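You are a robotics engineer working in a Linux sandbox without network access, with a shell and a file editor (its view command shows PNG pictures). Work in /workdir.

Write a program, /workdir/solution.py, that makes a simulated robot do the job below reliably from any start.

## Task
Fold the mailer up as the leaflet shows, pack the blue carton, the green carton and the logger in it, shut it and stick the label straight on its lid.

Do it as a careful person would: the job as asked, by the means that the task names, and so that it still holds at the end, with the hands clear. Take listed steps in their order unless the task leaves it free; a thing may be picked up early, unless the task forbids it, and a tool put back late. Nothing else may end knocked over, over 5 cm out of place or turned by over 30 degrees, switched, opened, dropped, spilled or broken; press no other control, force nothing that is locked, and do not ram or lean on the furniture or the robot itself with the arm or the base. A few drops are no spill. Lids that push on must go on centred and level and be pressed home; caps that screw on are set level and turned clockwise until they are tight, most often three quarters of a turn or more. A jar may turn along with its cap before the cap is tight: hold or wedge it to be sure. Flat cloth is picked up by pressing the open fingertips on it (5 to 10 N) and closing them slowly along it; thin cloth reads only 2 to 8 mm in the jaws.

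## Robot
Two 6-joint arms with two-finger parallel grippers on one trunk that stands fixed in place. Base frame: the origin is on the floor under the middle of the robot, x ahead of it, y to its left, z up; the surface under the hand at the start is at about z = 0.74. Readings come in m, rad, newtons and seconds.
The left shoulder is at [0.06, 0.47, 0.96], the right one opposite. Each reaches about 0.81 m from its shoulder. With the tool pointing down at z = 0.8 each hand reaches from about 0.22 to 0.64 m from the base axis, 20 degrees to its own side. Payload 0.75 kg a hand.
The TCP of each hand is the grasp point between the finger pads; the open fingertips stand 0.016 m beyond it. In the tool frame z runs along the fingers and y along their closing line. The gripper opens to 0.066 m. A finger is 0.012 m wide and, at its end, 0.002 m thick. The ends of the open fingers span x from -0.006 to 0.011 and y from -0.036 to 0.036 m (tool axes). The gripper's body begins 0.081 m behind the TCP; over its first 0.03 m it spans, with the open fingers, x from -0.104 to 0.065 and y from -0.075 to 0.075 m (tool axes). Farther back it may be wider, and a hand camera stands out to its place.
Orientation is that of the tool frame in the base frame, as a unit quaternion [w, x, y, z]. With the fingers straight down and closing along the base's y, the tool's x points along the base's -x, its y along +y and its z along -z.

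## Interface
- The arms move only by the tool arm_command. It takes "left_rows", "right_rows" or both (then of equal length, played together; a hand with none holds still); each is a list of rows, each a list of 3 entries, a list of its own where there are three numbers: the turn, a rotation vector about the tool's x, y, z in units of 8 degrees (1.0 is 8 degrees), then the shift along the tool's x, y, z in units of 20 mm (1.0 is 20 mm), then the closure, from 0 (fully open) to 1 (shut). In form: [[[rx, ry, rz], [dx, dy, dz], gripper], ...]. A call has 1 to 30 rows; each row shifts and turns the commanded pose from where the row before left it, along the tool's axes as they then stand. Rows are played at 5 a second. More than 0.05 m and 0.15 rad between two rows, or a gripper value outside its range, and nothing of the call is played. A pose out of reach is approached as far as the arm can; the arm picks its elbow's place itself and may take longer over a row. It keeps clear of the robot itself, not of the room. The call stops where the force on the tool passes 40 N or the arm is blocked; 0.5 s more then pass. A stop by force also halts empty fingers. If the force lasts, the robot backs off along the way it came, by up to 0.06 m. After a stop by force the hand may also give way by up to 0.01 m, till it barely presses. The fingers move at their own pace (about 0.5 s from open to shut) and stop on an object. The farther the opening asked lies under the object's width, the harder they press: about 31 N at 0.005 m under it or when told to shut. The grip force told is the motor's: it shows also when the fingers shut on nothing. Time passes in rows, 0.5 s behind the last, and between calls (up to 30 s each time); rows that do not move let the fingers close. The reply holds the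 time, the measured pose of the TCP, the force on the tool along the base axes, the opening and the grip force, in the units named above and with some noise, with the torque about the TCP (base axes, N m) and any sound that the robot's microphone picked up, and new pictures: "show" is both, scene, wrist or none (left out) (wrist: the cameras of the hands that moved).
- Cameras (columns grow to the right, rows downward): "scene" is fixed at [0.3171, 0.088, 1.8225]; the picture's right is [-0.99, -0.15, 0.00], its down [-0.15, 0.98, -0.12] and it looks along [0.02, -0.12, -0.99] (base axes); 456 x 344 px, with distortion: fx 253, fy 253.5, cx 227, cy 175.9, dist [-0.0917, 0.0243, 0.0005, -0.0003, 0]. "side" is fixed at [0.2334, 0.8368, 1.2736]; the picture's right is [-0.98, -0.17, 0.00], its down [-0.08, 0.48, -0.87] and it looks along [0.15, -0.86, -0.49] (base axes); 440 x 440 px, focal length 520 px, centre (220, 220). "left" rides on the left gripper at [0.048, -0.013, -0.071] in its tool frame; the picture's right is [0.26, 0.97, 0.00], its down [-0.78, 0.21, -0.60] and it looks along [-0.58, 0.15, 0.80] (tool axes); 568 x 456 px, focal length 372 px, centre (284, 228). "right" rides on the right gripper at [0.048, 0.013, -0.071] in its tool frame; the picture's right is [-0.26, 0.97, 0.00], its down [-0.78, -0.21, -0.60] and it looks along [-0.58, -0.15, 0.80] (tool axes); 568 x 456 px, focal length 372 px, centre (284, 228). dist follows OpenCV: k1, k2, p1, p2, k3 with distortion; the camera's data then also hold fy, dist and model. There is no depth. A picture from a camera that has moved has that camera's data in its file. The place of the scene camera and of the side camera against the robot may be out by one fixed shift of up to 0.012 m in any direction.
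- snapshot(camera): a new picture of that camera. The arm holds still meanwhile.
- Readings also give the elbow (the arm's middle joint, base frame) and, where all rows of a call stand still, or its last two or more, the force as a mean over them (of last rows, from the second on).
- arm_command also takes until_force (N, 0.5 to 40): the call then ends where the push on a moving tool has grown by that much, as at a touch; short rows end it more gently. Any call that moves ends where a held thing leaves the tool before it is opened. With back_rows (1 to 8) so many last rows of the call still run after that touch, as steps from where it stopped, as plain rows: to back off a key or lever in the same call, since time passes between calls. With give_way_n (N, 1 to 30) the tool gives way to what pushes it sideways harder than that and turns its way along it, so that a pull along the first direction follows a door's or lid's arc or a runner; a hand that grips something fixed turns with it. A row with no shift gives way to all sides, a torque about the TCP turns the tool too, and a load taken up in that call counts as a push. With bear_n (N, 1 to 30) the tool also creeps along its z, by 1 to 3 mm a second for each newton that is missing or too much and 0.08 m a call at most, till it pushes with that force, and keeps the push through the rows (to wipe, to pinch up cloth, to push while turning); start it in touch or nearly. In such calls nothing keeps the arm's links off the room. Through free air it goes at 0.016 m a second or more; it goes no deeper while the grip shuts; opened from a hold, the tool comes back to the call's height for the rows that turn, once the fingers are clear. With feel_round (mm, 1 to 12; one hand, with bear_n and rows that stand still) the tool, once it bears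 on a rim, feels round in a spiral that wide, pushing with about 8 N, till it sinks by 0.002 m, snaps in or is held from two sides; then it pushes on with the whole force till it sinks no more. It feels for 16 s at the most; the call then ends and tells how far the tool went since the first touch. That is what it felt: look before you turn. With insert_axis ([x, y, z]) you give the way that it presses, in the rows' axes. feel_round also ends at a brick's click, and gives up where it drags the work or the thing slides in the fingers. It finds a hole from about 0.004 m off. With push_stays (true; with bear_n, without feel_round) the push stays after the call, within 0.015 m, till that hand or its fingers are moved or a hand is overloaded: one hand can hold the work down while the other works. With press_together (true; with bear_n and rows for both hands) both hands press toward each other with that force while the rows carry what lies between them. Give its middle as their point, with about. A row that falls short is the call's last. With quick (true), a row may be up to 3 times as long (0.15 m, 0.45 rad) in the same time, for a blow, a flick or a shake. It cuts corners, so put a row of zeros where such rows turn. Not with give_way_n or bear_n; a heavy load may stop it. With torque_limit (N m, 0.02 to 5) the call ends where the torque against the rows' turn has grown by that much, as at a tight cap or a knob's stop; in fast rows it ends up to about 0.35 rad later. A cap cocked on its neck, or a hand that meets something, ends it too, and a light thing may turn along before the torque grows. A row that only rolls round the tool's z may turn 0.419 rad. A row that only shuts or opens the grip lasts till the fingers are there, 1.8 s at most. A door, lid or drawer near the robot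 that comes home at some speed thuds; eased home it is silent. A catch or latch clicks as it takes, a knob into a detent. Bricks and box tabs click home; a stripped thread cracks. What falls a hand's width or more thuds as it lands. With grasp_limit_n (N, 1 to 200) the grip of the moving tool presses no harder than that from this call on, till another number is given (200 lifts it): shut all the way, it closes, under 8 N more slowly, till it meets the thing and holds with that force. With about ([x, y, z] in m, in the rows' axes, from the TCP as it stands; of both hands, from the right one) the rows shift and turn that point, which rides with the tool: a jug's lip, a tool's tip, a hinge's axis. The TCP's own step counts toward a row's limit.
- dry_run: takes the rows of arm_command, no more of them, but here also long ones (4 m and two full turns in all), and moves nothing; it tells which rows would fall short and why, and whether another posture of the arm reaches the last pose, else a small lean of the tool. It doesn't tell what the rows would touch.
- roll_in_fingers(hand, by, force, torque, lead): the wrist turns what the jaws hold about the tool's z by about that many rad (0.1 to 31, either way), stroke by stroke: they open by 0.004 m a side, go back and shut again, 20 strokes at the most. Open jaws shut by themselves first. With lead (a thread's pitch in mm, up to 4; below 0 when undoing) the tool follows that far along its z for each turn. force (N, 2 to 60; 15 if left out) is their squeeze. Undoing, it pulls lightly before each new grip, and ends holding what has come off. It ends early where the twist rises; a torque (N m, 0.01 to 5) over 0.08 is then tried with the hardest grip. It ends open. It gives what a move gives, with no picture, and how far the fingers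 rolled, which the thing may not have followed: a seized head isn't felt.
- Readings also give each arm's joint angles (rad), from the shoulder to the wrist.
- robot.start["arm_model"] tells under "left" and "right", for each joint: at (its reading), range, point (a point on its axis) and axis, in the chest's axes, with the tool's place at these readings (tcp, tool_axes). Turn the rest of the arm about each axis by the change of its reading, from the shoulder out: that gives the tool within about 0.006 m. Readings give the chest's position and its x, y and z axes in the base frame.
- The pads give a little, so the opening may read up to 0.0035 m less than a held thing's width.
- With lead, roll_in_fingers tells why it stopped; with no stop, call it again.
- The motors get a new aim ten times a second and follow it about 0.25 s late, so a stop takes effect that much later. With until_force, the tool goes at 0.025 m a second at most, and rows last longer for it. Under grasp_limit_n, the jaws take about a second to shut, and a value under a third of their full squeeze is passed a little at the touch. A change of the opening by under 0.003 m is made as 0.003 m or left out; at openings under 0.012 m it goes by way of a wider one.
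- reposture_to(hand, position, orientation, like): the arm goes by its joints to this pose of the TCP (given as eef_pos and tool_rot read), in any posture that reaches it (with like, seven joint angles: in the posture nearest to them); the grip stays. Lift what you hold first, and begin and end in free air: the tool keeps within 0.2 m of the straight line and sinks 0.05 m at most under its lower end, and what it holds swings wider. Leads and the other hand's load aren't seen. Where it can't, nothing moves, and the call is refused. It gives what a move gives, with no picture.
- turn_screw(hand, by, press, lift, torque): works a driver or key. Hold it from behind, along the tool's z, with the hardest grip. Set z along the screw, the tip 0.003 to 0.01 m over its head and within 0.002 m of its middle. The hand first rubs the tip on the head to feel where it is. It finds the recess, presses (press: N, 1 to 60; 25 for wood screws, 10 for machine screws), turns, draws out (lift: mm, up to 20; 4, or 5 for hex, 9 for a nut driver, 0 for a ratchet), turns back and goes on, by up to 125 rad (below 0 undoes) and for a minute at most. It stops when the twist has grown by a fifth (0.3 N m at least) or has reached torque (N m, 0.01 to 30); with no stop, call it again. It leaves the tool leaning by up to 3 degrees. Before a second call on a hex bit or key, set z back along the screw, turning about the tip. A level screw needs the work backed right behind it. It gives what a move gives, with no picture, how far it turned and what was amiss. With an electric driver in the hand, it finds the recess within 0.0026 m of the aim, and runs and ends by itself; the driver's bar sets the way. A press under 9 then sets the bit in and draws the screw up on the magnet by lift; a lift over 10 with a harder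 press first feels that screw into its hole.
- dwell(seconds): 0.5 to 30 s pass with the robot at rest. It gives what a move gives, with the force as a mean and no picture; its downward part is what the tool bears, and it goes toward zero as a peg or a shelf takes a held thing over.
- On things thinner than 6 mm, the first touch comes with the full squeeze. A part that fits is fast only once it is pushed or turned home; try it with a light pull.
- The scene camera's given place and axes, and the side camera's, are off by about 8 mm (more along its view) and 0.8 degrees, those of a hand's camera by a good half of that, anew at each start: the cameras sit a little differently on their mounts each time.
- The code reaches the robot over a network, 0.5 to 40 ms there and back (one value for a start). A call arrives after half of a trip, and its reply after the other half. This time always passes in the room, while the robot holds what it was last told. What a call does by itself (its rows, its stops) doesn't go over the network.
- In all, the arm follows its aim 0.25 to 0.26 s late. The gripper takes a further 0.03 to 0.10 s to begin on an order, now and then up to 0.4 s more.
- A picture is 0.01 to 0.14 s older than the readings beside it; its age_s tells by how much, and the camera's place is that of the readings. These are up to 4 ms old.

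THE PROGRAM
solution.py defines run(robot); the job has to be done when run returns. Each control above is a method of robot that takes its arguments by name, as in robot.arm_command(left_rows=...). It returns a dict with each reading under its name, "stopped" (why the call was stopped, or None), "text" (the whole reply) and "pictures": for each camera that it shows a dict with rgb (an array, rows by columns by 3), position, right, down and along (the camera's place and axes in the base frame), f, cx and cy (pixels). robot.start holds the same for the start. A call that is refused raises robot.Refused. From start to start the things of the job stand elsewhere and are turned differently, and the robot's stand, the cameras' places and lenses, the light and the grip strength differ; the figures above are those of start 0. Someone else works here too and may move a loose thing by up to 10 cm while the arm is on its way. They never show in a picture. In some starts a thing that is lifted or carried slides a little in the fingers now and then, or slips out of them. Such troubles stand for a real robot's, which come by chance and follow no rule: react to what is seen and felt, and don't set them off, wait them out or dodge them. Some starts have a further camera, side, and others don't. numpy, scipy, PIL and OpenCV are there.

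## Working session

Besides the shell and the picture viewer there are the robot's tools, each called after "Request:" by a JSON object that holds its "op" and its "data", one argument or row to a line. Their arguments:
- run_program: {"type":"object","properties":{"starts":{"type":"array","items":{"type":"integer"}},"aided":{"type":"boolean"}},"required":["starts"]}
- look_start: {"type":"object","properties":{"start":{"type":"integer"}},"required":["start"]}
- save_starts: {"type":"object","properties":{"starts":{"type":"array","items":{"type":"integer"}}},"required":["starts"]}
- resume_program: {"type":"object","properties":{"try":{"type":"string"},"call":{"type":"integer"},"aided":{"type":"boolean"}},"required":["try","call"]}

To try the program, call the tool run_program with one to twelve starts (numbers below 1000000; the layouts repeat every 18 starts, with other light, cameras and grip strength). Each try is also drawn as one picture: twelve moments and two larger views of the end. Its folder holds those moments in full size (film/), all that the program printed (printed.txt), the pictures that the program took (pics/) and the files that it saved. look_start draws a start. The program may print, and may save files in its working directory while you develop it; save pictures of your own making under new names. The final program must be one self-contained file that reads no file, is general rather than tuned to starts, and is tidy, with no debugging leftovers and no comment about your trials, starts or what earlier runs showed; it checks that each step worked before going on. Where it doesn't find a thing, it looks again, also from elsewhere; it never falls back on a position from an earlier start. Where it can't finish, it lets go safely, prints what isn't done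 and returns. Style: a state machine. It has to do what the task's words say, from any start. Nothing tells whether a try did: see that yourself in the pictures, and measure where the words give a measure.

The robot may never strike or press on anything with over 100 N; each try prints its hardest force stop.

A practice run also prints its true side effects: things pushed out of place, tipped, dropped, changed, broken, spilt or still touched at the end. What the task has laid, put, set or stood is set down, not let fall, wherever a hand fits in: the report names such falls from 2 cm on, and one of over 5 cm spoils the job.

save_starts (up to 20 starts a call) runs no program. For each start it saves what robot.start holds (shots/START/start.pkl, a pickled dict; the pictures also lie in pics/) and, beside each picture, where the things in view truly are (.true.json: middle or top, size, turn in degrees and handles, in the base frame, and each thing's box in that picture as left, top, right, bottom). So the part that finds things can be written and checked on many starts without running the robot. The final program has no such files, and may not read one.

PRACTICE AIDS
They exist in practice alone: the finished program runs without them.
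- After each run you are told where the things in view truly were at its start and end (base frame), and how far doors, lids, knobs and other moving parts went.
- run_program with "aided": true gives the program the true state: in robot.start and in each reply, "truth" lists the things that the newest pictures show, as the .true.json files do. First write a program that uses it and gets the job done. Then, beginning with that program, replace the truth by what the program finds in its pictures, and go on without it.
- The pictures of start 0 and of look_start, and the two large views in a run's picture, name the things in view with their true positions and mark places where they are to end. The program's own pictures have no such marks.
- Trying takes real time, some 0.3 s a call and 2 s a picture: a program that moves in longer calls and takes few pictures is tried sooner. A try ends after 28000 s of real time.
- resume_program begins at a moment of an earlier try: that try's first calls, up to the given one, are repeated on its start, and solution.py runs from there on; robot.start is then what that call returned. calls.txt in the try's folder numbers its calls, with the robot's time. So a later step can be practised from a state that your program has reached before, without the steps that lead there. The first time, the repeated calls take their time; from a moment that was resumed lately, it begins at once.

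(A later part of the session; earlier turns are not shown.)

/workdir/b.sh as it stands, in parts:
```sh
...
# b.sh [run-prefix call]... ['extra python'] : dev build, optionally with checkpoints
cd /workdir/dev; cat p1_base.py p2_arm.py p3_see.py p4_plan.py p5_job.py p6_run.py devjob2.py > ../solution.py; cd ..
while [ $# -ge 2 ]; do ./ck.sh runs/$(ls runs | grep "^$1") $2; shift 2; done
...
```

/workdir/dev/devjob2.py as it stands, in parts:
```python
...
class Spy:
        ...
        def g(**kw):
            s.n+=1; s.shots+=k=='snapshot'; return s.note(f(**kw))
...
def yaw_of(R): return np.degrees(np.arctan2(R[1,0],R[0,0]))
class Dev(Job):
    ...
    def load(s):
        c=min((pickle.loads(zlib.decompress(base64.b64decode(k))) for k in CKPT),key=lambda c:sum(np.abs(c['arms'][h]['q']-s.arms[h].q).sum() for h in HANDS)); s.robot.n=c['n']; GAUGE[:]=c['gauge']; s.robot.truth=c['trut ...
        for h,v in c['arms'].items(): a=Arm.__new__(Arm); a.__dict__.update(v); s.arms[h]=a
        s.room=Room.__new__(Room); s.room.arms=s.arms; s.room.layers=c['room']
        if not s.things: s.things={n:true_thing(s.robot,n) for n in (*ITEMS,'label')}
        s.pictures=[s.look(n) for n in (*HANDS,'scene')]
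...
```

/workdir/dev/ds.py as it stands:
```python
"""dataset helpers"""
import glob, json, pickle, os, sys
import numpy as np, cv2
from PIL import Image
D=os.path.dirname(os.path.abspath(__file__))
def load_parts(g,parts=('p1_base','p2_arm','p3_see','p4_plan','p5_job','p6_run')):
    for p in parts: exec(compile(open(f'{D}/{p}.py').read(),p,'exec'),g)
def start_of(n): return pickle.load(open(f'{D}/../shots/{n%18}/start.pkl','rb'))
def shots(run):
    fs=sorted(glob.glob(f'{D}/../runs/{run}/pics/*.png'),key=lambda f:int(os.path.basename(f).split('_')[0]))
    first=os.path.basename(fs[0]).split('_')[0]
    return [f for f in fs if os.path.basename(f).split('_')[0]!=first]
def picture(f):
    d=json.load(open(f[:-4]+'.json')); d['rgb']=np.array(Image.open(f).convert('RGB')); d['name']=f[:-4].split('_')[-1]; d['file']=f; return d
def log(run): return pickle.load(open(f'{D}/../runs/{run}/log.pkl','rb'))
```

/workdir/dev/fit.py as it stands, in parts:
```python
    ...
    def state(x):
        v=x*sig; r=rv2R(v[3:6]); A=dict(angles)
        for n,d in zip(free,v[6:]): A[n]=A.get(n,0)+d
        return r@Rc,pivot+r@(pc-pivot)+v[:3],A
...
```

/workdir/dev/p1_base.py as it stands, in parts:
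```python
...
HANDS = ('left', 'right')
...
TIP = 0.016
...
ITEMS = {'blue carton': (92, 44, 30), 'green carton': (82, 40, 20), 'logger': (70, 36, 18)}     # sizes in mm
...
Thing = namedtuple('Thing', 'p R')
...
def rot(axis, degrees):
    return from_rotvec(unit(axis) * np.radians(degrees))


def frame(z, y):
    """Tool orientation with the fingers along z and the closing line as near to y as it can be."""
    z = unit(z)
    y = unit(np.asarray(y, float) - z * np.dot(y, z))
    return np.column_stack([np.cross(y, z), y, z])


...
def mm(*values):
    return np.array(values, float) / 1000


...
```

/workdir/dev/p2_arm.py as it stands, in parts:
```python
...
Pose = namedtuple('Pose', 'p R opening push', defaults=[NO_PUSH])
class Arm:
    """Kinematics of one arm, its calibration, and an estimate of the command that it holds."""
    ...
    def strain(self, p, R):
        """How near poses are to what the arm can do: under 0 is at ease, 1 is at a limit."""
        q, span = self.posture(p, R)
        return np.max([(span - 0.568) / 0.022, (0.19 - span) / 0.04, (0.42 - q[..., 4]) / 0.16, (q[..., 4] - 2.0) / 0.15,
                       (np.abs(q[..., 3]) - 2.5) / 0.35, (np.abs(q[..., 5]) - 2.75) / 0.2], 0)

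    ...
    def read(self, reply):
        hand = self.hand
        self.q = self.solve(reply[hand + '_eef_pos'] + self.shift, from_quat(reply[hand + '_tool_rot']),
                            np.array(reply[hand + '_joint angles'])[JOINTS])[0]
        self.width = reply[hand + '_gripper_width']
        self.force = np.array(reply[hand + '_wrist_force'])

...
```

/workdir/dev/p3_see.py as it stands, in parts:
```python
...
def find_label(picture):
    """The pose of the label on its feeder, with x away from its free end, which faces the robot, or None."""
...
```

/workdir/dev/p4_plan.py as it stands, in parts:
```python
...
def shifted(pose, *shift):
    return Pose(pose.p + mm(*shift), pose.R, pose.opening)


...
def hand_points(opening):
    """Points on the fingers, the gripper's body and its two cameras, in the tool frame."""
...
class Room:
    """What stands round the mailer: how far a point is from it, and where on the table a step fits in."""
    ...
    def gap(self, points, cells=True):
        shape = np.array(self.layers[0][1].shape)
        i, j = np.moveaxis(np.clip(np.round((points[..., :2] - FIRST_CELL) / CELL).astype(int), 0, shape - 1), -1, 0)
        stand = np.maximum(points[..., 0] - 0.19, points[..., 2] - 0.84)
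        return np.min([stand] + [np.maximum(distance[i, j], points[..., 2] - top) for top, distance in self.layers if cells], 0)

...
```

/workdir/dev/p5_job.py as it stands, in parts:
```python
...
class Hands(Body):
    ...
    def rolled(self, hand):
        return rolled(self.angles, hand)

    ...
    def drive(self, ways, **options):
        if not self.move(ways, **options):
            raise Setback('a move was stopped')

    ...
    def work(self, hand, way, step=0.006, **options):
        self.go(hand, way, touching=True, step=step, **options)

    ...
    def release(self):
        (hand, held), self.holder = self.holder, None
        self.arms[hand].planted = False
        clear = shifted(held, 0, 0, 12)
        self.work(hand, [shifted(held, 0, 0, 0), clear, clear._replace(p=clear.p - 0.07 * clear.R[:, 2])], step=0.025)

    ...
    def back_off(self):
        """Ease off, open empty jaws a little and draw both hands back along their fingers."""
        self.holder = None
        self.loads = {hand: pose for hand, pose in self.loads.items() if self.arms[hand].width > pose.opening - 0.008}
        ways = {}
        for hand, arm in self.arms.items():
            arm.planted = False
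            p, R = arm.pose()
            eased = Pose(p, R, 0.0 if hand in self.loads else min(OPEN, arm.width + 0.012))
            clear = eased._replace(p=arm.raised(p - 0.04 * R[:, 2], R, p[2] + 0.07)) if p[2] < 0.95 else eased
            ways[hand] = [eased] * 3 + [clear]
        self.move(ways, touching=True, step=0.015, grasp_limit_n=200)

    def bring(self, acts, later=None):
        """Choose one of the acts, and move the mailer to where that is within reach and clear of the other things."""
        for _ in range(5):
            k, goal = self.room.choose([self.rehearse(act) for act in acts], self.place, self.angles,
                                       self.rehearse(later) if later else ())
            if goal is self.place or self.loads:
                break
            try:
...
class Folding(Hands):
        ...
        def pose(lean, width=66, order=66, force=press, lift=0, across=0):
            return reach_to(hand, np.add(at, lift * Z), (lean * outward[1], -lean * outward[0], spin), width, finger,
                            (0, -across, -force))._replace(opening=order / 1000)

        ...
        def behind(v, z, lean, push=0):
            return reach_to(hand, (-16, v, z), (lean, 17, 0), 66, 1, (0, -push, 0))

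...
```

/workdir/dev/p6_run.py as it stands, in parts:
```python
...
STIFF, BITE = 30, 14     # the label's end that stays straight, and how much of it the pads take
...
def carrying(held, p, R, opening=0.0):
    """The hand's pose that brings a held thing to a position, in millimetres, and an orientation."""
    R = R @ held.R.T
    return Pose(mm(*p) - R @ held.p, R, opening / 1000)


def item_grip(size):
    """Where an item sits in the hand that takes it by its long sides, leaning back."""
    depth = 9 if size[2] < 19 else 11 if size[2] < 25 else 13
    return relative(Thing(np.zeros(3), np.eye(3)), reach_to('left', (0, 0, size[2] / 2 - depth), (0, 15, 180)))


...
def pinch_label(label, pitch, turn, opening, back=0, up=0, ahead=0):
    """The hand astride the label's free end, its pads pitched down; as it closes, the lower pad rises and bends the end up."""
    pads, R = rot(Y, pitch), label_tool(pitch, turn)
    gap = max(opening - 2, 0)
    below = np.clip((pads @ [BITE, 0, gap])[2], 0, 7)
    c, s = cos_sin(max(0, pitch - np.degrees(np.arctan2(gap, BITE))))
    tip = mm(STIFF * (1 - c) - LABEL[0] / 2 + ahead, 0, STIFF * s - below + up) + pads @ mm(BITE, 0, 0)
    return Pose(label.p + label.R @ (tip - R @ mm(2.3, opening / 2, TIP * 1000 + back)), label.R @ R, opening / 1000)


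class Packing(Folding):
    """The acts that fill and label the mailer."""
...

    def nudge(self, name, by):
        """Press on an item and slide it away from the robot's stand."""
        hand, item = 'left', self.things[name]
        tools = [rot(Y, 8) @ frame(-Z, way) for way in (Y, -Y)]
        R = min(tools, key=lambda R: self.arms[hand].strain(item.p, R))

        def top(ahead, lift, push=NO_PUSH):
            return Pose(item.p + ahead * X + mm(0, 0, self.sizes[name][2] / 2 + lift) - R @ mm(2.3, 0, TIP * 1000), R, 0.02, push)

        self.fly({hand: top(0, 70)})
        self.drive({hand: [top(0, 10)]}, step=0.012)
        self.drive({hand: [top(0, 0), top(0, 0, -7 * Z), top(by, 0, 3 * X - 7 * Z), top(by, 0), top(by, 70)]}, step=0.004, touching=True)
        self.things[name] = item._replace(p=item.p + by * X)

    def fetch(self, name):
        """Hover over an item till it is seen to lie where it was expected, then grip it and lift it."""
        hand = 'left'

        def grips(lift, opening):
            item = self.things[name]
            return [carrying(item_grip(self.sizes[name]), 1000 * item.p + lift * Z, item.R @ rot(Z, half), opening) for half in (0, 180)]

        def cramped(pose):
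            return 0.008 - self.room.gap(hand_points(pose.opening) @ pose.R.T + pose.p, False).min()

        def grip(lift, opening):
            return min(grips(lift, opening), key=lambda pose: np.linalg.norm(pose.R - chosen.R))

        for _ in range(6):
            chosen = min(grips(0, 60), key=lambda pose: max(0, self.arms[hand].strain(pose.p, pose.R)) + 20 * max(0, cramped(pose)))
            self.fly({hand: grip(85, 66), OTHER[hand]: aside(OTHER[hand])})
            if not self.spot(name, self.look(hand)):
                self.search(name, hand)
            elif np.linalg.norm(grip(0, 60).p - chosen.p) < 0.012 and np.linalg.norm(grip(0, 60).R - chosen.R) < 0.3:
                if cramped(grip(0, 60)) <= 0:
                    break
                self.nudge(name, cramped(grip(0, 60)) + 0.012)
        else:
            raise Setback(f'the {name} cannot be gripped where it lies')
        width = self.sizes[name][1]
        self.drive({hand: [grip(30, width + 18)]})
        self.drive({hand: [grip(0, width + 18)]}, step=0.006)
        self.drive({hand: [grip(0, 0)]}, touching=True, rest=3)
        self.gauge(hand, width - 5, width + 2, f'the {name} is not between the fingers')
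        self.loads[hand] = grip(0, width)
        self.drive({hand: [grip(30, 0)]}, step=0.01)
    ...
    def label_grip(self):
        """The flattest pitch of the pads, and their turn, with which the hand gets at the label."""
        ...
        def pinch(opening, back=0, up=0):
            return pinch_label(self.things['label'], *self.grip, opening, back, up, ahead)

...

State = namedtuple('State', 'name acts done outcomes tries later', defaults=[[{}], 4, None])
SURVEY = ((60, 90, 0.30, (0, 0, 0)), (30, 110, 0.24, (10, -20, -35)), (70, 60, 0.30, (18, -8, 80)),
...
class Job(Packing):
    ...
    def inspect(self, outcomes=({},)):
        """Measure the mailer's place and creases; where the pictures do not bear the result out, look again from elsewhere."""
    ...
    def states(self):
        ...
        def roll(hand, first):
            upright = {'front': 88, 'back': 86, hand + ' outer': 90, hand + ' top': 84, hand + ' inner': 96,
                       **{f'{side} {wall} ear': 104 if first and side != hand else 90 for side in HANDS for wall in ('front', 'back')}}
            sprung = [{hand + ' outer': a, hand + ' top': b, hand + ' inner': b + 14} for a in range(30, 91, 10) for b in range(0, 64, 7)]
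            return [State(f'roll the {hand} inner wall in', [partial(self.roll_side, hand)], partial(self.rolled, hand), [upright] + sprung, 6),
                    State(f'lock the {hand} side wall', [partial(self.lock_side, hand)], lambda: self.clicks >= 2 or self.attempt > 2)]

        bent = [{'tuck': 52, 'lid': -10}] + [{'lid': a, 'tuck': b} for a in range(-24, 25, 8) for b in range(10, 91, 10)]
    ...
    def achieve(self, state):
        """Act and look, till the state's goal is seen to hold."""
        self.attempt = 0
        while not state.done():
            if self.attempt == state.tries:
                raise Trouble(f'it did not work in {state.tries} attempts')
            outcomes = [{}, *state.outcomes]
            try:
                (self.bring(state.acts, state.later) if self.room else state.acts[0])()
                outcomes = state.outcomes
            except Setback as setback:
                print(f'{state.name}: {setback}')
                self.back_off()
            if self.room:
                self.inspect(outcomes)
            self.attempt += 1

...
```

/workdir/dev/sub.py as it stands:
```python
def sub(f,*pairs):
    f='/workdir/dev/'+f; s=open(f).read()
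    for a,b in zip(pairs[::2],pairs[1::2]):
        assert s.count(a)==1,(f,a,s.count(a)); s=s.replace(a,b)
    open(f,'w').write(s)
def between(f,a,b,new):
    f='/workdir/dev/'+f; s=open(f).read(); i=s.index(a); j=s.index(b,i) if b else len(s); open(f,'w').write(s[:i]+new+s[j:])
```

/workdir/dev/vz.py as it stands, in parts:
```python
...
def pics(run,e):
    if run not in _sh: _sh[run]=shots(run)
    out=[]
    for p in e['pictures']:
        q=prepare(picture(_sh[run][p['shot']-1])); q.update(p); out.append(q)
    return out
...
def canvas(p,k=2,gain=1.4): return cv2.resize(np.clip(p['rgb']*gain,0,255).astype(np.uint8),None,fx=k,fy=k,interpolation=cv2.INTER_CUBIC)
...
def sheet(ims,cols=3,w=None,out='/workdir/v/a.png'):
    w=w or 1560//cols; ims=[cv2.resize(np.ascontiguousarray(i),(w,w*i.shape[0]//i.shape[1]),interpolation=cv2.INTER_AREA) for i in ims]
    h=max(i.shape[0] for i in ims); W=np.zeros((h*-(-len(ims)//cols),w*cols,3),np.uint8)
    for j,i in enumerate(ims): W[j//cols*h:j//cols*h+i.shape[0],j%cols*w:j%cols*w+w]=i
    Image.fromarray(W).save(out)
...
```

View /workdir/v/a.png

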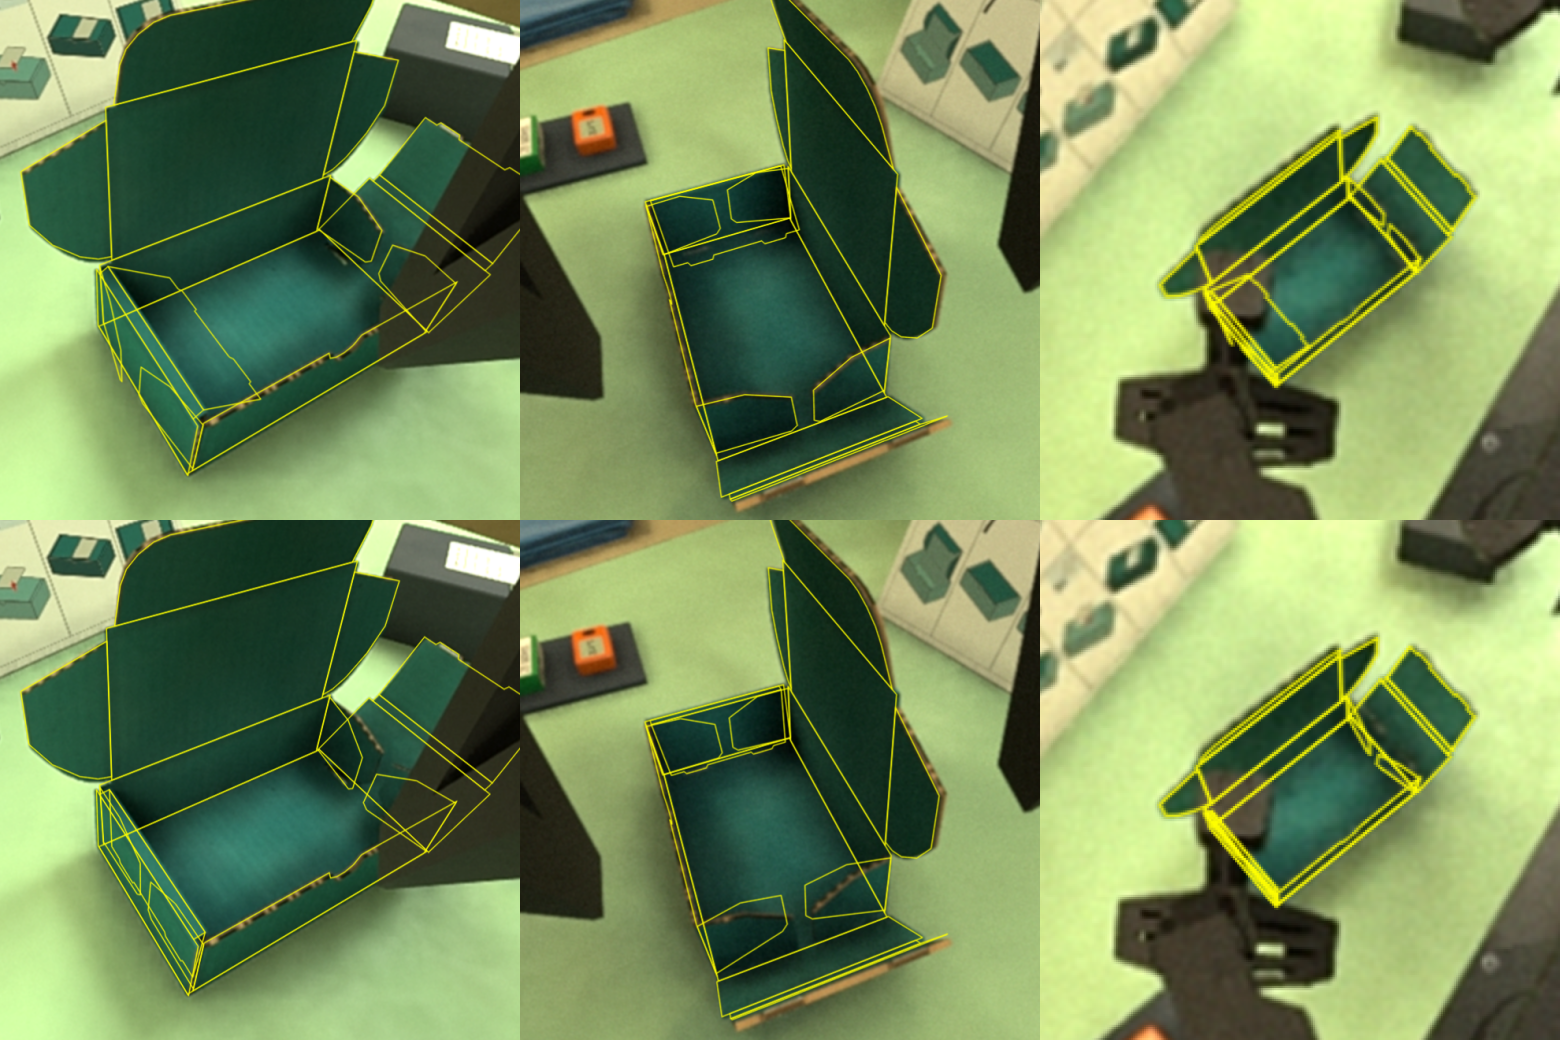

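```bash
cd /workdir/dev; cat sub.py; python3 - <<'E'
exec(open('sub.py').read())
sub('p5_job.py','''                  grasp_limit_n=200)
        self.work(hand, [behind(104, 45, 25), behind(114, 44, 33), behind(132, 38, 40), behind(158, 42, 40), behind(165, 100, 40)], step=0.012)
        self.release()
''','''                  grasp_limit_n=200)
        if self.clicks and not self.rolled(other):     # an ear may cling to the finger on it, so hold the floor down while that lifts
            self.work(hand, [pinch(108, 14, 66, 66), pinch(108, 14, 66, 66, 18)], step=0.004)
            self.release()
            self.work(hand, [pinch(108, 24, 66, 66)])
        self.work(hand, [behind(104, 45, 25), behind(114, 44, 33), behind(132, 38, 40), behind(158, 42, 40), behind(165, 100, 40)], step=0.012)
        if self.holder:
            self.release()
''')
sub('p6_run.py',"""                       **{f'{side} {wall} ear': 104 if first and side != hand else 90 for side in HANDS for wall in ('front', 'back')}}""",
"""                       **{f'{side} {wall} ear': 84 if first and side != hand else 90 for side in HANDS for wall in ('front', 'back')}}""",
"""State = namedtuple('State', 'name acts done outcomes tries later', defaults=[[{}], 4, None])""",
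"""State = namedtuple('State', 'name acts done outcomes tries later audible', defaults=[[{}], 4, None, False])""",
"""            return [State(f'roll the {hand} inner wall in', [partial(self.roll_side, hand)], partial(self.rolled, hand), [upright] + sprung, 6),
""","""            return [State(f'roll the {hand} inner wall in', [partial(self.roll_side, hand)], partial(self.rolled, hand),
                          [upright] + sprung, 6, audible=True),
""",
"""                self.inspect(outcomes)
            self.attempt += 1""","""                self.inspect(state.outcomes[:1] if state.audible and self.clicks else outcomes)
            self.attempt += 1""")
E
cd ..; grep -n -A32 "pack the logger" runs/096_start77/out.txt | cut -c1-150; grep -n -A16 "pack the logger" runs/096_start83/out.txt | cut -c1-150;  grep -n -A18 "stick the label" runs/096_start80/out.txt | cut -c1-170
```

```text
def sub(f,*pairs):
    f='/workdir/dev/'+f; s=open(f).read()
    for a,b in zip(pairs[::2],pairs[1::2]):
        assert s.count(a)==1,(f,a,s.count(a)); s=s.replace(a,b)
    open(f,'w').write(s)
def between(f,a,b,new):
    f='/workdir/dev/'+f; s=open(f).read(); i=s.index(a); j=s.index(b,i) if b else len(s); open(f,'w').write(s[:i]+new+s[j:])
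78:462 pack the logger
79-  spot logger [-0.1  0.7  1.2] -0.2 
80-  spot logger [-0.4  0.9  0.3] 0.4 
81-  spot logger [-0.6  0.4  1.2] 0.7 
82-  spot logger [-0.7  1.2  0.7] -0.1 
83-  spot logger [-0.2  0.7  1.3] 0.2 
84-  spot logger [-1.4  1.1  1. ] 0.1 
85:pack the logger: the logger cannot be gripped where it lies
86-  [491]  | [438.3  28.    0.1] [ 0.8 -0.1  0.1] 
87-  spot logger [-1.1  0.5  1.1] 0.1 
88-  spot logger [-0.8  0.9  1.2] 0.5 
89-  spot logger [-0.9  0.5  1.2] 0.5 
90-  spot logger [-0.5  1.4  1.1] -0.2 
91-  spot logger [-0.8  1.   1.4] 0.0 
92-  spot logger [-0.7  0.9  1.2] 0.2 
93:pack the logger: the logger cannot be gripped where it lies
94-  [522]  | [438.4  28.    0.1] [ 0.9 -0.1  0.1] 
95-  spot logger [-0.8  1.1  0.9] 0.2 
96-  spot logger [-0.9  0.8  1.1] 0.2 
97-  spot logger [-0.9  0.9  0.9] -0.1 
98-  spot logger [-1.1  1.1  1.2] 0.5 
99-  held logger [ 0.5  0.7 -1.8] [-0.  -1.3 -0.2] err [ 1.2  1.4 -2.1]
100-  [556]  | [438.   27.9   0.1] [ 0.5 -0.2  0.1] 
101-  in blue carton [ 1.6 53.2 18. ] 1 tilt 0
102-  in green carton [ -1.7 -52.8  13. ] -0 tilt 0
103-  in logger [ 1.5 -2.8 12. ] -0 tilt 0
104-556 fold the left wing in
105-  drag [410.  60.   0.]
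106-  [568]  | [410.7  59.6  -0. ] [ 0.2 -0.5 -0. ] 
107-  [585] tuck=-1(-3) Lw=86(86) | [410.9  59.6   0.1] [ 0.4 -0.5  0.1] 
108-585 fold the right wing in
109-  drag [370. -20.   0.]
110-  [597]  | [370.8 -17.3   0.5] [0.3 0.6 0.5] 
111-  [614] Rw=87(86) | [369.8 -17.5  -0.1] [ 0.4  0.3 -0.1] 
112-614 bend the tuck flap
113-  by right
114-  [630] lid=-11(-10) tuck=52(52) | [370.7 -17.4   0.6] [ 0.3 -0.5 -0.4] 
115-630 shut the lid
116-  drag [410.  50.  30.]
117-  [642] front=93(90) | [412.1  50.6  29.7] [ 0.6 -0.5 -0.3] 
118-  by left
119-  [658] front=89(89) back=92(89) lid=90(91) tuck=88(88) Lw=89(89) | [413.2  51.7  28.9] [-0.3 -0.4 -0.1] 
120-658 stick the label on
121-  spot label [ 0.7 -0.4  2.9] -0.2 
122-  spot label [ 0.9 -0.6  2.8] -0.2 
123-  held label [-0.9 -1.   1.6] [-1.3 -0.1 -1.2] err [ 1.  -0.1  2.4]
124-  held label [-0.4  1.1  0.6] [0.2 0.  0. ] err [1.  0.7 2.9]
125-  [685]  | [413.1  51.5  28.9] [ 0.6  0.4 -0.1] 
80:480 pack the logger
81-  spot logger [-1.5 -1.1 -0.4] -0.1 
82-   > 487 heard: thud
83:pack the logger: the logger has slipped out of the fingers
84-  [497]  | [439.2  44.   -0.2] [ 0.   0.4 -0.2] 
85-  spot logger [-1.6 -2.2 -0.2] 0.4 
86-  held logger [ 0.5  0.2 -2. ] [-0.  -1.4  0. ] err [ 0.2 -0.2 -0.3]
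87-  [520]  | [439.3  44.7  -0.2] [ 0.1  1.1 -0.2] 
88-  in blue carton [ 2.7 57.9 18. ] -1 tilt 0
89-  in green carton [  0.1 -50.1  13. ] 0 tilt 0
90-  in logger [ 0.9 -0.1 12. ] 0 tilt 0
91-520 fold the left wing in
92-  [537] tuck=-0(-2) Lw=86(85) | [437.7  45.1   0.6] [0.5 0.5 0.6] 
93-537 fold the right wing in
94-  drag [370. -20.   0.]
95-  [549]  | [373.5 -16.3   0.8] [ 0.4  0.2 -0.2] 
96-  [566] Rw=86(85) | [372.1 -16.2  -0. ] [-0.   0.2 -0. ] 
97-566 bend the tuck flap
98-  by right
99-  [582] lid=-11(-11) tuck=52(52) | [372.6 -16.2   0.6] [0.5 0.2 0.6] 
100:592 stick the label on
101-  spot label [-1.5  1.4  1.6] -0.4 
102-  spot label [-1.9  1.4  1.6] -0.4 
103-   > 598 stopped in row 16 (right hand): the force on the tool passed its limit at 41 N (the readings are from after the stop); the commanded pose is now the measured
104:stick the label on: a move was stopped
105-  [603]  | [399.1  69.8  19. ] [-0.5 -0.1  0. ] 
106-  spot label [-1.6  1.2  1.7] 0.1 
107-  spot label [-1.3  1.6  1.3] 0.2 
108-  held label [-5.3  0.  -0.3] [-0.6 -0.3 -0.6] err [1.  1.2 1.2]
109-  held label [-0.1  0.3  0.5] [ 0.2 -0.1  0.4] err [0.1 1.3 1.5]
110-  [630]  | [398.5  69.5  19.3] [-1.1  0.6  0.3] 
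111-  label seen at [  4.1 -23.   56. ] true [  3.7 -23.1  57. ] -0 [0.795, 0.798]
112-630 smooth the label
113-  label seen at [  4.1 -23.   56. ] true [  3.7 -23.1  57. ] -0 [0.795, 0.798]
114-  by left
115-  [650]  | [398.7  69.1  19.3] [-1.   0.2  0.3] 
116-  label seen at [  4.4 -23.   55.4] true [  3.7 -22.7  57. ] -0 [0.795, 0.798]
117-undone [] calls 652 real 1810 s
```

```bash
cd /workdir; sed -n 27,200p dev/p4_plan.py
```

```text
def turned(pose, point, turn):
    return Pose(point + turn @ (pose.p - point), turn @ pose.R, pose.opening, turn @ pose.push)


def yaw_turns(places):
    return Rotation.from_rotvec(np.radians(places[:, 2:]) * Z).as_matrix()


def spread(points, places):
    """Points in a thing's frame, given in the base frame for each of many places."""
    return points @ yaw_turns(places).transpose(0, 2, 1) + (places * [1, 1, 0] + TABLE * Z)[:, None]


def hand_points(opening):
    """Points on the fingers, the gripper's body and its two cameras, in the tool frame."""
    def grid(xs, ys, zs):
        return np.stack(np.meshgrid(xs, ys, zs), -1).reshape(-1, 3)

    half = opening * 500
    fingers = [grid(xs, (-half - thick, half + thick), z)
               for xs, thick, z in (((-3, 8), 2, 16), ((-14, 13), 16, -14), ((-26, 20), 32, -50))]
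    return np.vstack(fingers + [grid((-35, 20), np.linspace(-75, 75, 7), (-81, -108, -135)),
                                grid((-108, -70), (-25, 25), (-84, -135)), grid(65, (-28, 28), (-71, -111)),
                                grid((-35, 35), (-35, 35), (-180, -230))]) / 1000


class Room:
    """What stands round the mailer: how far a point is from it, and where on the table a step fits in."""

    def __init__(self, arms, taken, label):
        cells = table_cells()
        local = np.abs((cells - label.p) @ label.R - mm(*FEEDER_AT))[..., :2]
        feeder = (local < mm(*FEEDER[:2]) / 2).all(-1) | (np.abs((cells - label.p) @ label.R)[..., :2] < mm(*LABEL[:2]) / 2 + 0.006).all(-1)
        self.arms = arms
        self.layers = [(TABLE + height, CELL * cv2.distanceTransform((~mask).astype(np.uint8), cv2.DIST_L2, 5))
                       for height, mask in ((0.042, taken), (0.08, feeder), (0.13, taken & (cells[..., 0] > 0.62)))]

    def gap(self, points, cells=True):
        shape = np.array(self.layers[0][1].shape)
        i, j = np.moveaxis(np.clip(np.round((points[..., :2] - FIRST_CELL) / CELL).astype(int), 0, shape - 1), -1, 0)
        stand = np.maximum(points[..., 0] - 0.19, points[..., 2] - 0.84)
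        return np.min([stand] + [np.maximum(distance[i, j], points[..., 2] - top) for top, distance in self.layers if cells], 0)

    def crowding(self, points, places):
        """For each place, how near points in the mailer's frame come to other things: 0 is at ease, 1 is at a limit."""
        return (0.018 - self.gap(spread(points, places)).min(1, initial=1)) / 0.014

    def cost(self, poses, places):
        """For each place of the mailer, how badly the hands' poses fit there."""
        places = np.atleast_2d(places)
        points = np.vstack([hand_points(pose.opening) @ pose.R.T + pose.p for _, pose in poses])
        points = points[points[:, 2] < 0.15]
        points = points[np.unique(np.round(points / 0.008), axis=0, return_index=True)[1]]
        costs = [np.full(len(places), -0.4), self.crowding(points, places) + 0.1]
        for hand, arm in self.arms.items():
            own = [pose for name, pose in poses if name == hand]
            if own:
                p, R = np.array([pose.p for pose in own]), np.array([pose.R for pose in own])
                costs.append(arm.strain(spread(p, places), yaw_turns(places)[:, None] @ R).max(1))
        return np.max(costs, 0)

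    def choose(self, rehearsals, place, angles, later=()):
        """Which of the rehearsed acts to do, and where: in this place if one fits, else in the nearest that fits well.

        A place where the later poses fit too is preferred.
        """
        def costs(places):
            own = np.maximum([self.cost(poses, places) for poses in rehearsals], self.crowding(card, places))
            return own + 0.4 * np.clip(self.cost(later, places) + 0.2, 0, 1.6) if later else own

        card = folded(angles)[::3]
        here = costs(place[None])[:, 0] + 10 * (place[0] < 0.31)
        if here.min() < 0.6:
            return here.argmin(), place
        places = np.stack(np.meshgrid(np.arange(0.32, 0.47, 0.01), np.arange(-0.1, 0.17, 0.01), np.arange(-40, 41, 10)), -1).reshape(-1, 3)
        passing = np.max([self.crowding(card, place + (places - place) * t) for t in (0.2, 0.4, 0.6, 0.8)], 0)
        there = np.hstack([costs(part) for part in np.array_split(places, 16)])
        there += 3 * np.maximum(0, passing - max(0.7, self.crowding(card, place[None])[0]))
        if here.min() < there.min() + 0.25:
            return here.argmin(), place
        way = np.linalg.norm((places - place) / [0.1, 0.1, 60], axis=1)
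        k, i = np.unravel_index(np.argmin(4 * there + 0.4 * way + np.abs(places[:, 2]) / 60), there.shape)
        return k, places[i]
```

```bash
cd /workdir; cat > /tmp/a.py <<'E'
exec(open('/workdir/dev/vz.py').read())
run='096_start77'
L=[x for x in log(run) if x['kind']=='spot' and x['n']>380]
for e in L: t=e['truth'][e['name']]; print(e['n'],e['name'],t['centre'],t['yaw'],t['tilt'],end=' | ')
print([k for k in e['truth'] if 'mailer' not in k], e['gauge'])
ims=[canvas(pics(run,e)[0],1)[::-1,::-1] for e in (L[0],L[2],L[3],L[8],L[14],L[-3])]
sheet(ims,3,500)
run='096_start83'
for e in [x for x in log(run) if 470<x['n']<500]: t=e['truth']['logger']; print(e['kind'],e['n'],t['centre'],t['yaw'],t['tilt'])
E
python3 /tmp/a.py; sed -n 480,490p runs/096_start83/calls.txt;  sed -n 592,600p runs/096_start80/calls.txt; grep -n "598 stopped" runs/096_start80/out.txt
```

```text
420 blue carton [0.377, 0.322, 0.763] -94.0 0 | 442 green carton [0.303, 0.328, 0.758] -94.0 0 | 464 logger [0.231, 0.334, 0.757] -94.0 0 | 470 logger [0.238, 0.333, 0.757] -94.0 0 | 472 logger [0.238, 0.333, 0.757] -94.0 0 | 478 logger [0.24, 0.333, 0.757] -94.0 0 | 480 logger [0.24, 0.333, 0.757] -94.0 0 | 486 logger [0.246, 0.332, 0.757] -94.0 0 | 493 logger [0.246, 0.332, 0.757] -94.0 0 | 499 logger [0.248, 0.332, 0.757] -94.0 0 | 501 logger [0.248, 0.332, 0.757] -94.0 0 | 507 logger [0.262, 0.331, 0.757] -92.0 0 | 512 logger [0.264, 0.33, 0.757] -92.0 0 | 514 logger [0.264, 0.33, 0.757] -92.0 0 | 524 logger [0.266, 0.33, 0.757] -93.0 0 | 526 logger [0.266, 0.33, 0.757] -93.0 0 | 531 logger [0.272, 0.329, 0.757] -93.0 0 | 536 logger [0.278, 0.327, 0.757] -94.0 0 | 660 label [0.35, -0.379, 0.815] -61.0 0 | 662 label [0.35, -0.379, 0.815] -61.0 0 | ['blue carton', 'green carton', 'logger', 'label', 'sample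 board', 'label feeder'] [-0.  0.  0.]
inspect 480 [0.333, 0.288, 0.757] -19.0 0
spot 482 [0.333, 0.288, 0.757] -19.0 0
confirm 491 [0.335, 0.29, 0.757] -17.0 0
inspect 497 [0.335, 0.29, 0.757] -17.0 0
spot 499 [0.335, 0.29, 0.757] -17.0 0
480 888.1 s snapshot
481 893.2 s arm_command
482 893.2 s snapshot
483 894.5 s arm_command
484 896.1 s arm_command
485 897.6 s arm_command
486 898.8 s arm_command
487 901.2 s arm_command
488 902.7 s arm_command
489 909.4 s arm_command
490 909.4 s snapshot
592 1083.1 s snapshot
593 1088.5 s arm_command
594 1088.5 s snapshot
595 1089.8 s arm_command
596 1089.8 s snapshot
597 1091.8 s arm_command
598 1095.5 s arm_command
599 1097.9 s arm_command
600 1101.5 s arm_command
103:   > 598 stopped in row 16 (right hand): the force on the tool passed its limit at 41 N (the readings are from after the stop); the commanded pose is now the measured on
```

View /workdir/v/a.png

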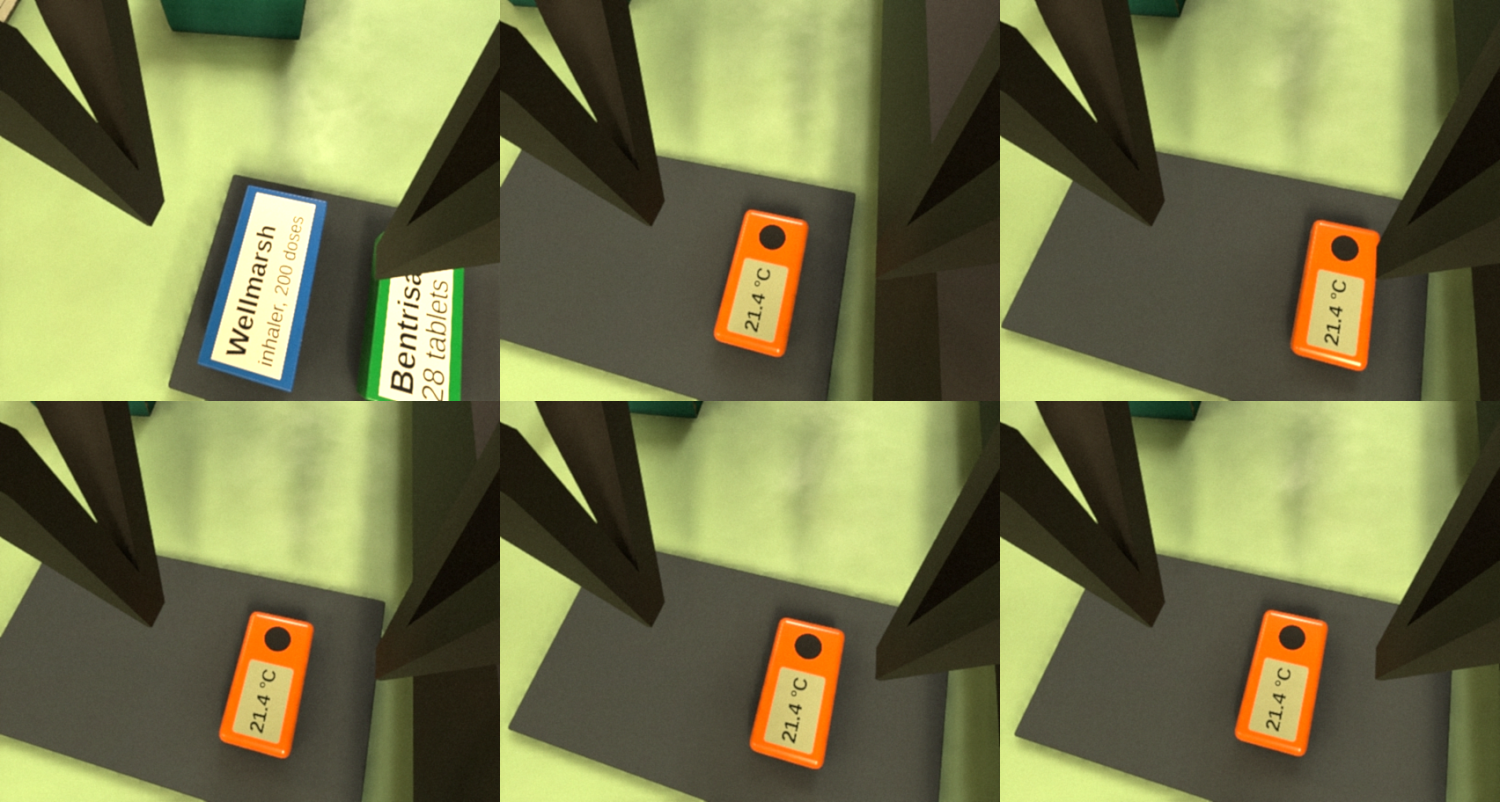

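```bash
cd /workdir; cat > /tmp/a.py <<'E'
exec(open('/workdir/dev/vz.py').read())
import pickle
run='096_start80'
L=[x for x in log(run) if 590<x['n']<612]
for e in L: t=e['truth']; print(e['kind'],e['n'],t['label']['centre'],t['label']['yaw'],t['label feeder']['centre'],t['label feeder']['yaw'])
S=[e for e in L if e['kind']=='spot']
c=pickle.load(open(f'/workdir/runs/{run}/ck_592.pkl','rb')); print(c['d']['grip'])
room=Room.__new__(Room); room.layers=c['room']; arms={}
for h,v in c['arms'].items(): a=Arm.__new__(Arm); a.__dict__.update(v); arms[h]=a
room.arms=arms
j=Packing.__new__(Packing); j.room=room; j.arms=arms
for e in S[1::2]:
    lab=find_label(pics(run,e)[0])[0]; j.things={'label':lab}; g=j.label_grip(); print(g, lab.p*1000, yaw_of(lab.R))
    for o in (66,34,14,6,0):
        p=pinch_label(lab,*g,o,ahead=-1.5); P=hand_points(p.opening)@p.R.T+p.p; k=room.gap(P,False).argmin()
        loc=(P-lab.p)@lab.R*1000
        print(o,'stand gap',room.gap(P,False)[k]*1000,hand_points(p.opening)[k]*1000,'tips',loc[:4].round(0).tolist(),'strain %.2f'%arms['right'].strain(p.p,p.R))
sheet([canvas(pics(run,e)[0],1,1)[::-1,::-1] for e in S[:3]],3,500)
E
python3 /tmp/a.py; grep -h "row 16" runs/096_start80/printed.txt; ls runs/096_start80/film
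```

```text
inspect 592 [0.293, -0.31, 0.815] -89.0 [0.331, -0.309, 0.777] -89.0
spot 594 [0.293, -0.31, 0.815] -89.0 [0.331, -0.309, 0.777] -89.0
spot 596 [0.293, -0.31, 0.815] -89.0 [0.331, -0.309, 0.777] -89.0
inspect 603 [0.282, -0.309, 0.815] -87.0 [0.33, -0.309, 0.777] -89.0
spot 605 [0.282, -0.309, 0.815] -87.0 [0.33, -0.309, 0.777] -89.0
spot 607 [0.282, -0.309, 0.815] -87.0 [0.33, -0.309, 0.777] -89.0
(72, 0)
(72, 0) [ 291.7 -311.7  816.6] 0.6222257265743157
66 stand gap 9.679527379795271 [-26.  65. -50.] tips [[22.0, 5.0, 1.0], [22.0, -6.0, 1.0], [-44.0, 5.0, -20.0], [-44.0, -6.0, -20.0]] strain -0.00
34 stand gap 19.08461912992687 [-26.  49. -50.] tips [[-8.0, 5.0, 1.0], [-8.0, -6.0, 1.0], [-44.0, 5.0, -11.0], [-44.0, -6.0, -11.0]] strain -0.15
14 stand gap 31.771534142533643 [-26.  39. -50.] tips [[-23.0, 5.0, 7.0], [-23.0, -6.0, 7.0], [-40.0, 5.0, 2.0], [-40.0, -6.0, 2.0]] strain -0.42
6 stand gap 41.0289273539649 [-26.  35. -50.] tips [[-21.0, 5.0, 14.0], [-21.0, -6.0, 14.0], [-31.0, 5.0, 11.0], [-31.0, -6.0, 11.0]] strain -0.61
0 stand gap 44.67351928051444 [-26.  32. -50.] tips [[-20.0, 5.0, 16.0], [-20.0, -6.0, 16.0], [-23.0, 5.0, 15.0], [-23.0, -6.0, 15.0]] strain -0.66
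(72, 0) [ 281.2 -310.6  816.3] 3.1934208783336926
66 stand gap 9.443335777259975 [-26.  65. -50.] tips [[22.0, 5.0, 1.0], [22.0, -6.0, 1.0], [-44.0, 5.0, -20.0], [-44.0, -6.0, -20.0]] strain 0.08
34 stand gap 18.848427527391575 [-26.  49. -50.] tips [[-8.0, 5.0, 1.0], [-8.0, -6.0, 1.0], [-44.0, 5.0, -11.0], [-44.0, -6.0, -11.0]] strain -0.08
14 stand gap 28.109093189287336 [-14.  23. -14.] tips [[-23.0, 5.0, 7.0], [-23.0, -6.0, 7.0], [-40.0, 5.0, 2.0], [-40.0, -6.0, 2.0]] strain -0.35
6 stand gap 36.95014348277292 [-14.  19. -14.] tips [[-21.0, 5.0, 14.0], [-21.0, -6.0, 14.0], [-31.0, 5.0, 11.0], [-31.0, -6.0, 11.0]] strain -0.55
0 stand gap 44.420092805838834 [-14.  16. -14.] tips [[-20.0, 5.0, 16.0], [-20.0, -6.0, 16.0], [-23.0, 5.0, 15.0], [-23.0, -6.0, 15.0]] strain -0.60
00_0s.png
01_94s.png
02_208s.png
03_430s.png
04_543s.png
05_655s.png
06_726s.png
07_796s.png
08_903s.png
09_1030s.png
10_1102s.png
11_1183s.png
```

View /workdir/v/a.png

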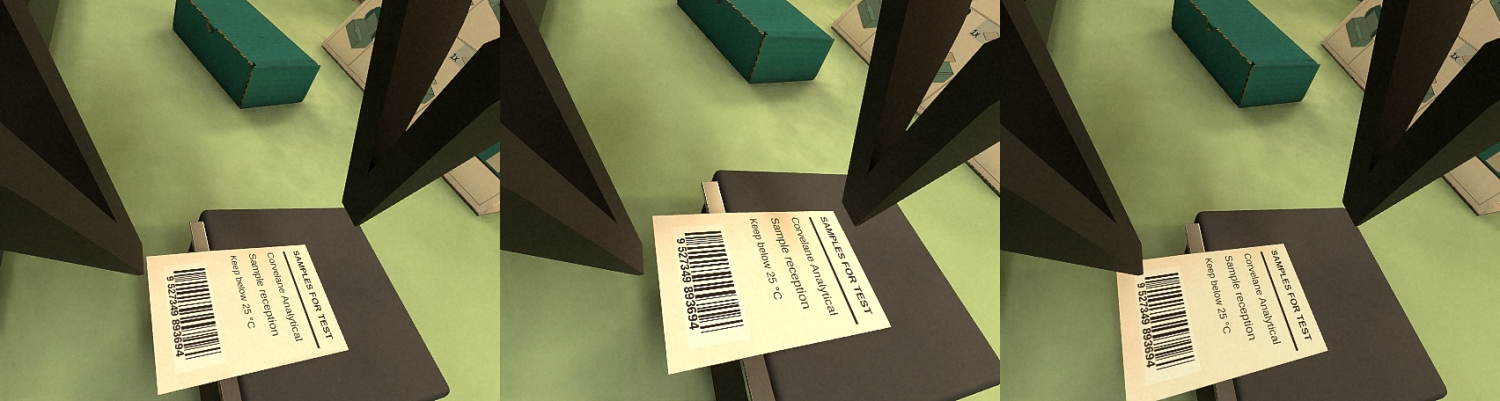

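```bash
cd /workdir/dev; python3 - <<'E'
exec(open('sub.py').read())
sub('p6_run.py',"below = np.clip((pads @ [BITE, 0, gap])[2], 0, 7)","below = np.clip((pads @ [BITE, 0, gap])[2] - 1, 0, 7)")
between('p6_run.py','    def nudge(','    def fetch(','''    def cramped(self, pose):
        """By how much a hand comes too near the robot's stand."""
        return 0.008 - self.room.gap(hand_points(pose.opening) @ pose.R.T + pose.p, False).min()

    def roomiest(self, hand, poses):
        return min(poses, key=lambda pose: max(0, self.arms[hand].strain(pose.p, pose.R)) + 100 * max(0, self.cramped(pose)))

    def nudge(self, name, by):
        """Put two fingertips behind an item and push it away from the robot's stand."""
        hand, item, size = 'left', self.things[name], np.array(self.sizes[name])
        behind = np.min((size[:2] / 2 + 12) / np.maximum(np.abs(item.R[0, :2]), 0.01))
        tools = [rot(Y, lean) @ frame(-Z, way) for lean in range(4, 33, 2) for way in (Y, -Y)]
        start = self.roomiest(hand, [Pose(item.p + mm(-behind, 0, 7 - size[2] / 2) - R @ mm(2.3, 0, TIP * 1000), R, 0.02) for R in tools])
        self.fly({hand: shifted(start, 0, 0, 100)})
        self.drive({hand: [shifted(start, 0, 0, 30)]}, step=0.012)
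        self.drive({hand: [start, shifted(start, 1000 * by + 7, 0, 0), shifted(start, 1000 * by, 0, 0), shifted(start, 1000 * by, 0, 70)]},
                   step=0.005)
        self.things[name] = item._replace(p=item.p + by * X)

''')
sub('p6_run.py','''        def cramped(pose):
            return 0.008 - self.room.gap(hand_points(pose.opening) @ pose.R.T + pose.p, False).min()

''','',
'''            chosen = min(grips(0, 60), key=lambda pose: max(0, self.arms[hand].strain(pose.p, pose.R)) + 20 * max(0, cramped(pose)))
''','''            chosen = self.roomiest(hand, grips(0, 60))
''','''                if cramped(grip(0, 60)) <= 0:
                    break
                self.nudge(name, cramped(grip(0, 60)) + 0.012)
''','''                by = next(by for by in np.arange(0, 0.2, 0.004) if self.cramped(shifted(grip(0, 60), 1000 * by, 0, 0)) <= 0)
                if by == 0:
                    break
                self.nudge(name, by + 0.006)
''')
E
cd ..; cat > /tmp/a.py <<'E'
exec(open('/workdir/dev/vz.py').read())
import pickle,json,glob
c=pickle.load(open(f'/workdir/runs/096_start77/ck_462.pkl','rb'))
room=Room.__new__(Room); room.layers=c['room']; arms={}
for h,v in c['arms'].items(): a=Arm.__new__(Arm); a.__dict__.update(v); arms[h]=a
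j=Packing.__new__(Packing); j.room=room; j.arms=arms; j.sizes=dict(ITEMS); j.things={}
def fly(g): p=g['left']; p=shifted(p,0,0,-100); print('   nudge lean %.0f'%np.degrees(np.arcsin(-p.R[0,2])),'y',np.sign(p.R[1,1]),'cramped %.1f strain %.2f'%(1000*j.cramped(p),arms['left'].strain(p.p,p.R)),'above %.2f'%arms['left'].strain(p.p+mm(0,0,150),p.R))
j.fly=fly; j.drive=lambda *a,**k:0
for lay in range(18):
    f=sorted(glob.glob(f'/workdir/shots/{lay}/pics/*scene*.true.json'))
    if not f: print(lay,'none'); continue
    T={t['name']:t for t in (lambda d:d if isinstance(d,list) else d['things'])(json.load(open(f[0])))}
    for n in ITEMS:
        if n not in T: continue
        t=T[n]; it=Thing(np.array(t['centre']),rot(Z,t['yaw'])); j.things[n]=it
        gs=[carrying(item_grip(ITEMS[n]),1000*it.p,it.R@rot(Z,h),60) for h in (0,180)]; g=j.roomiest('left',gs)
        by=next(by for by in np.arange(0, 0.2, 0.004) if j.cramped(shifted(g, 1000 * by, 0, 0)) <= 0); st=arms['left'].strain(g.p+by*X,g.R)
        if by>0 or st>0.4: print(lay,n,t['centre'],t['yaw'],'by',by,'strain %.2f'%st); by and j.nudge(n,by)
E
python3 /tmp/a.py
```

```text
5 logger [0.231, 0.334, 0.757] -94.0 by 0.04 strain 0.15
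   nudge lean 32 y 1.0 cramped 1.9 strain -2.58 above -3.21
```

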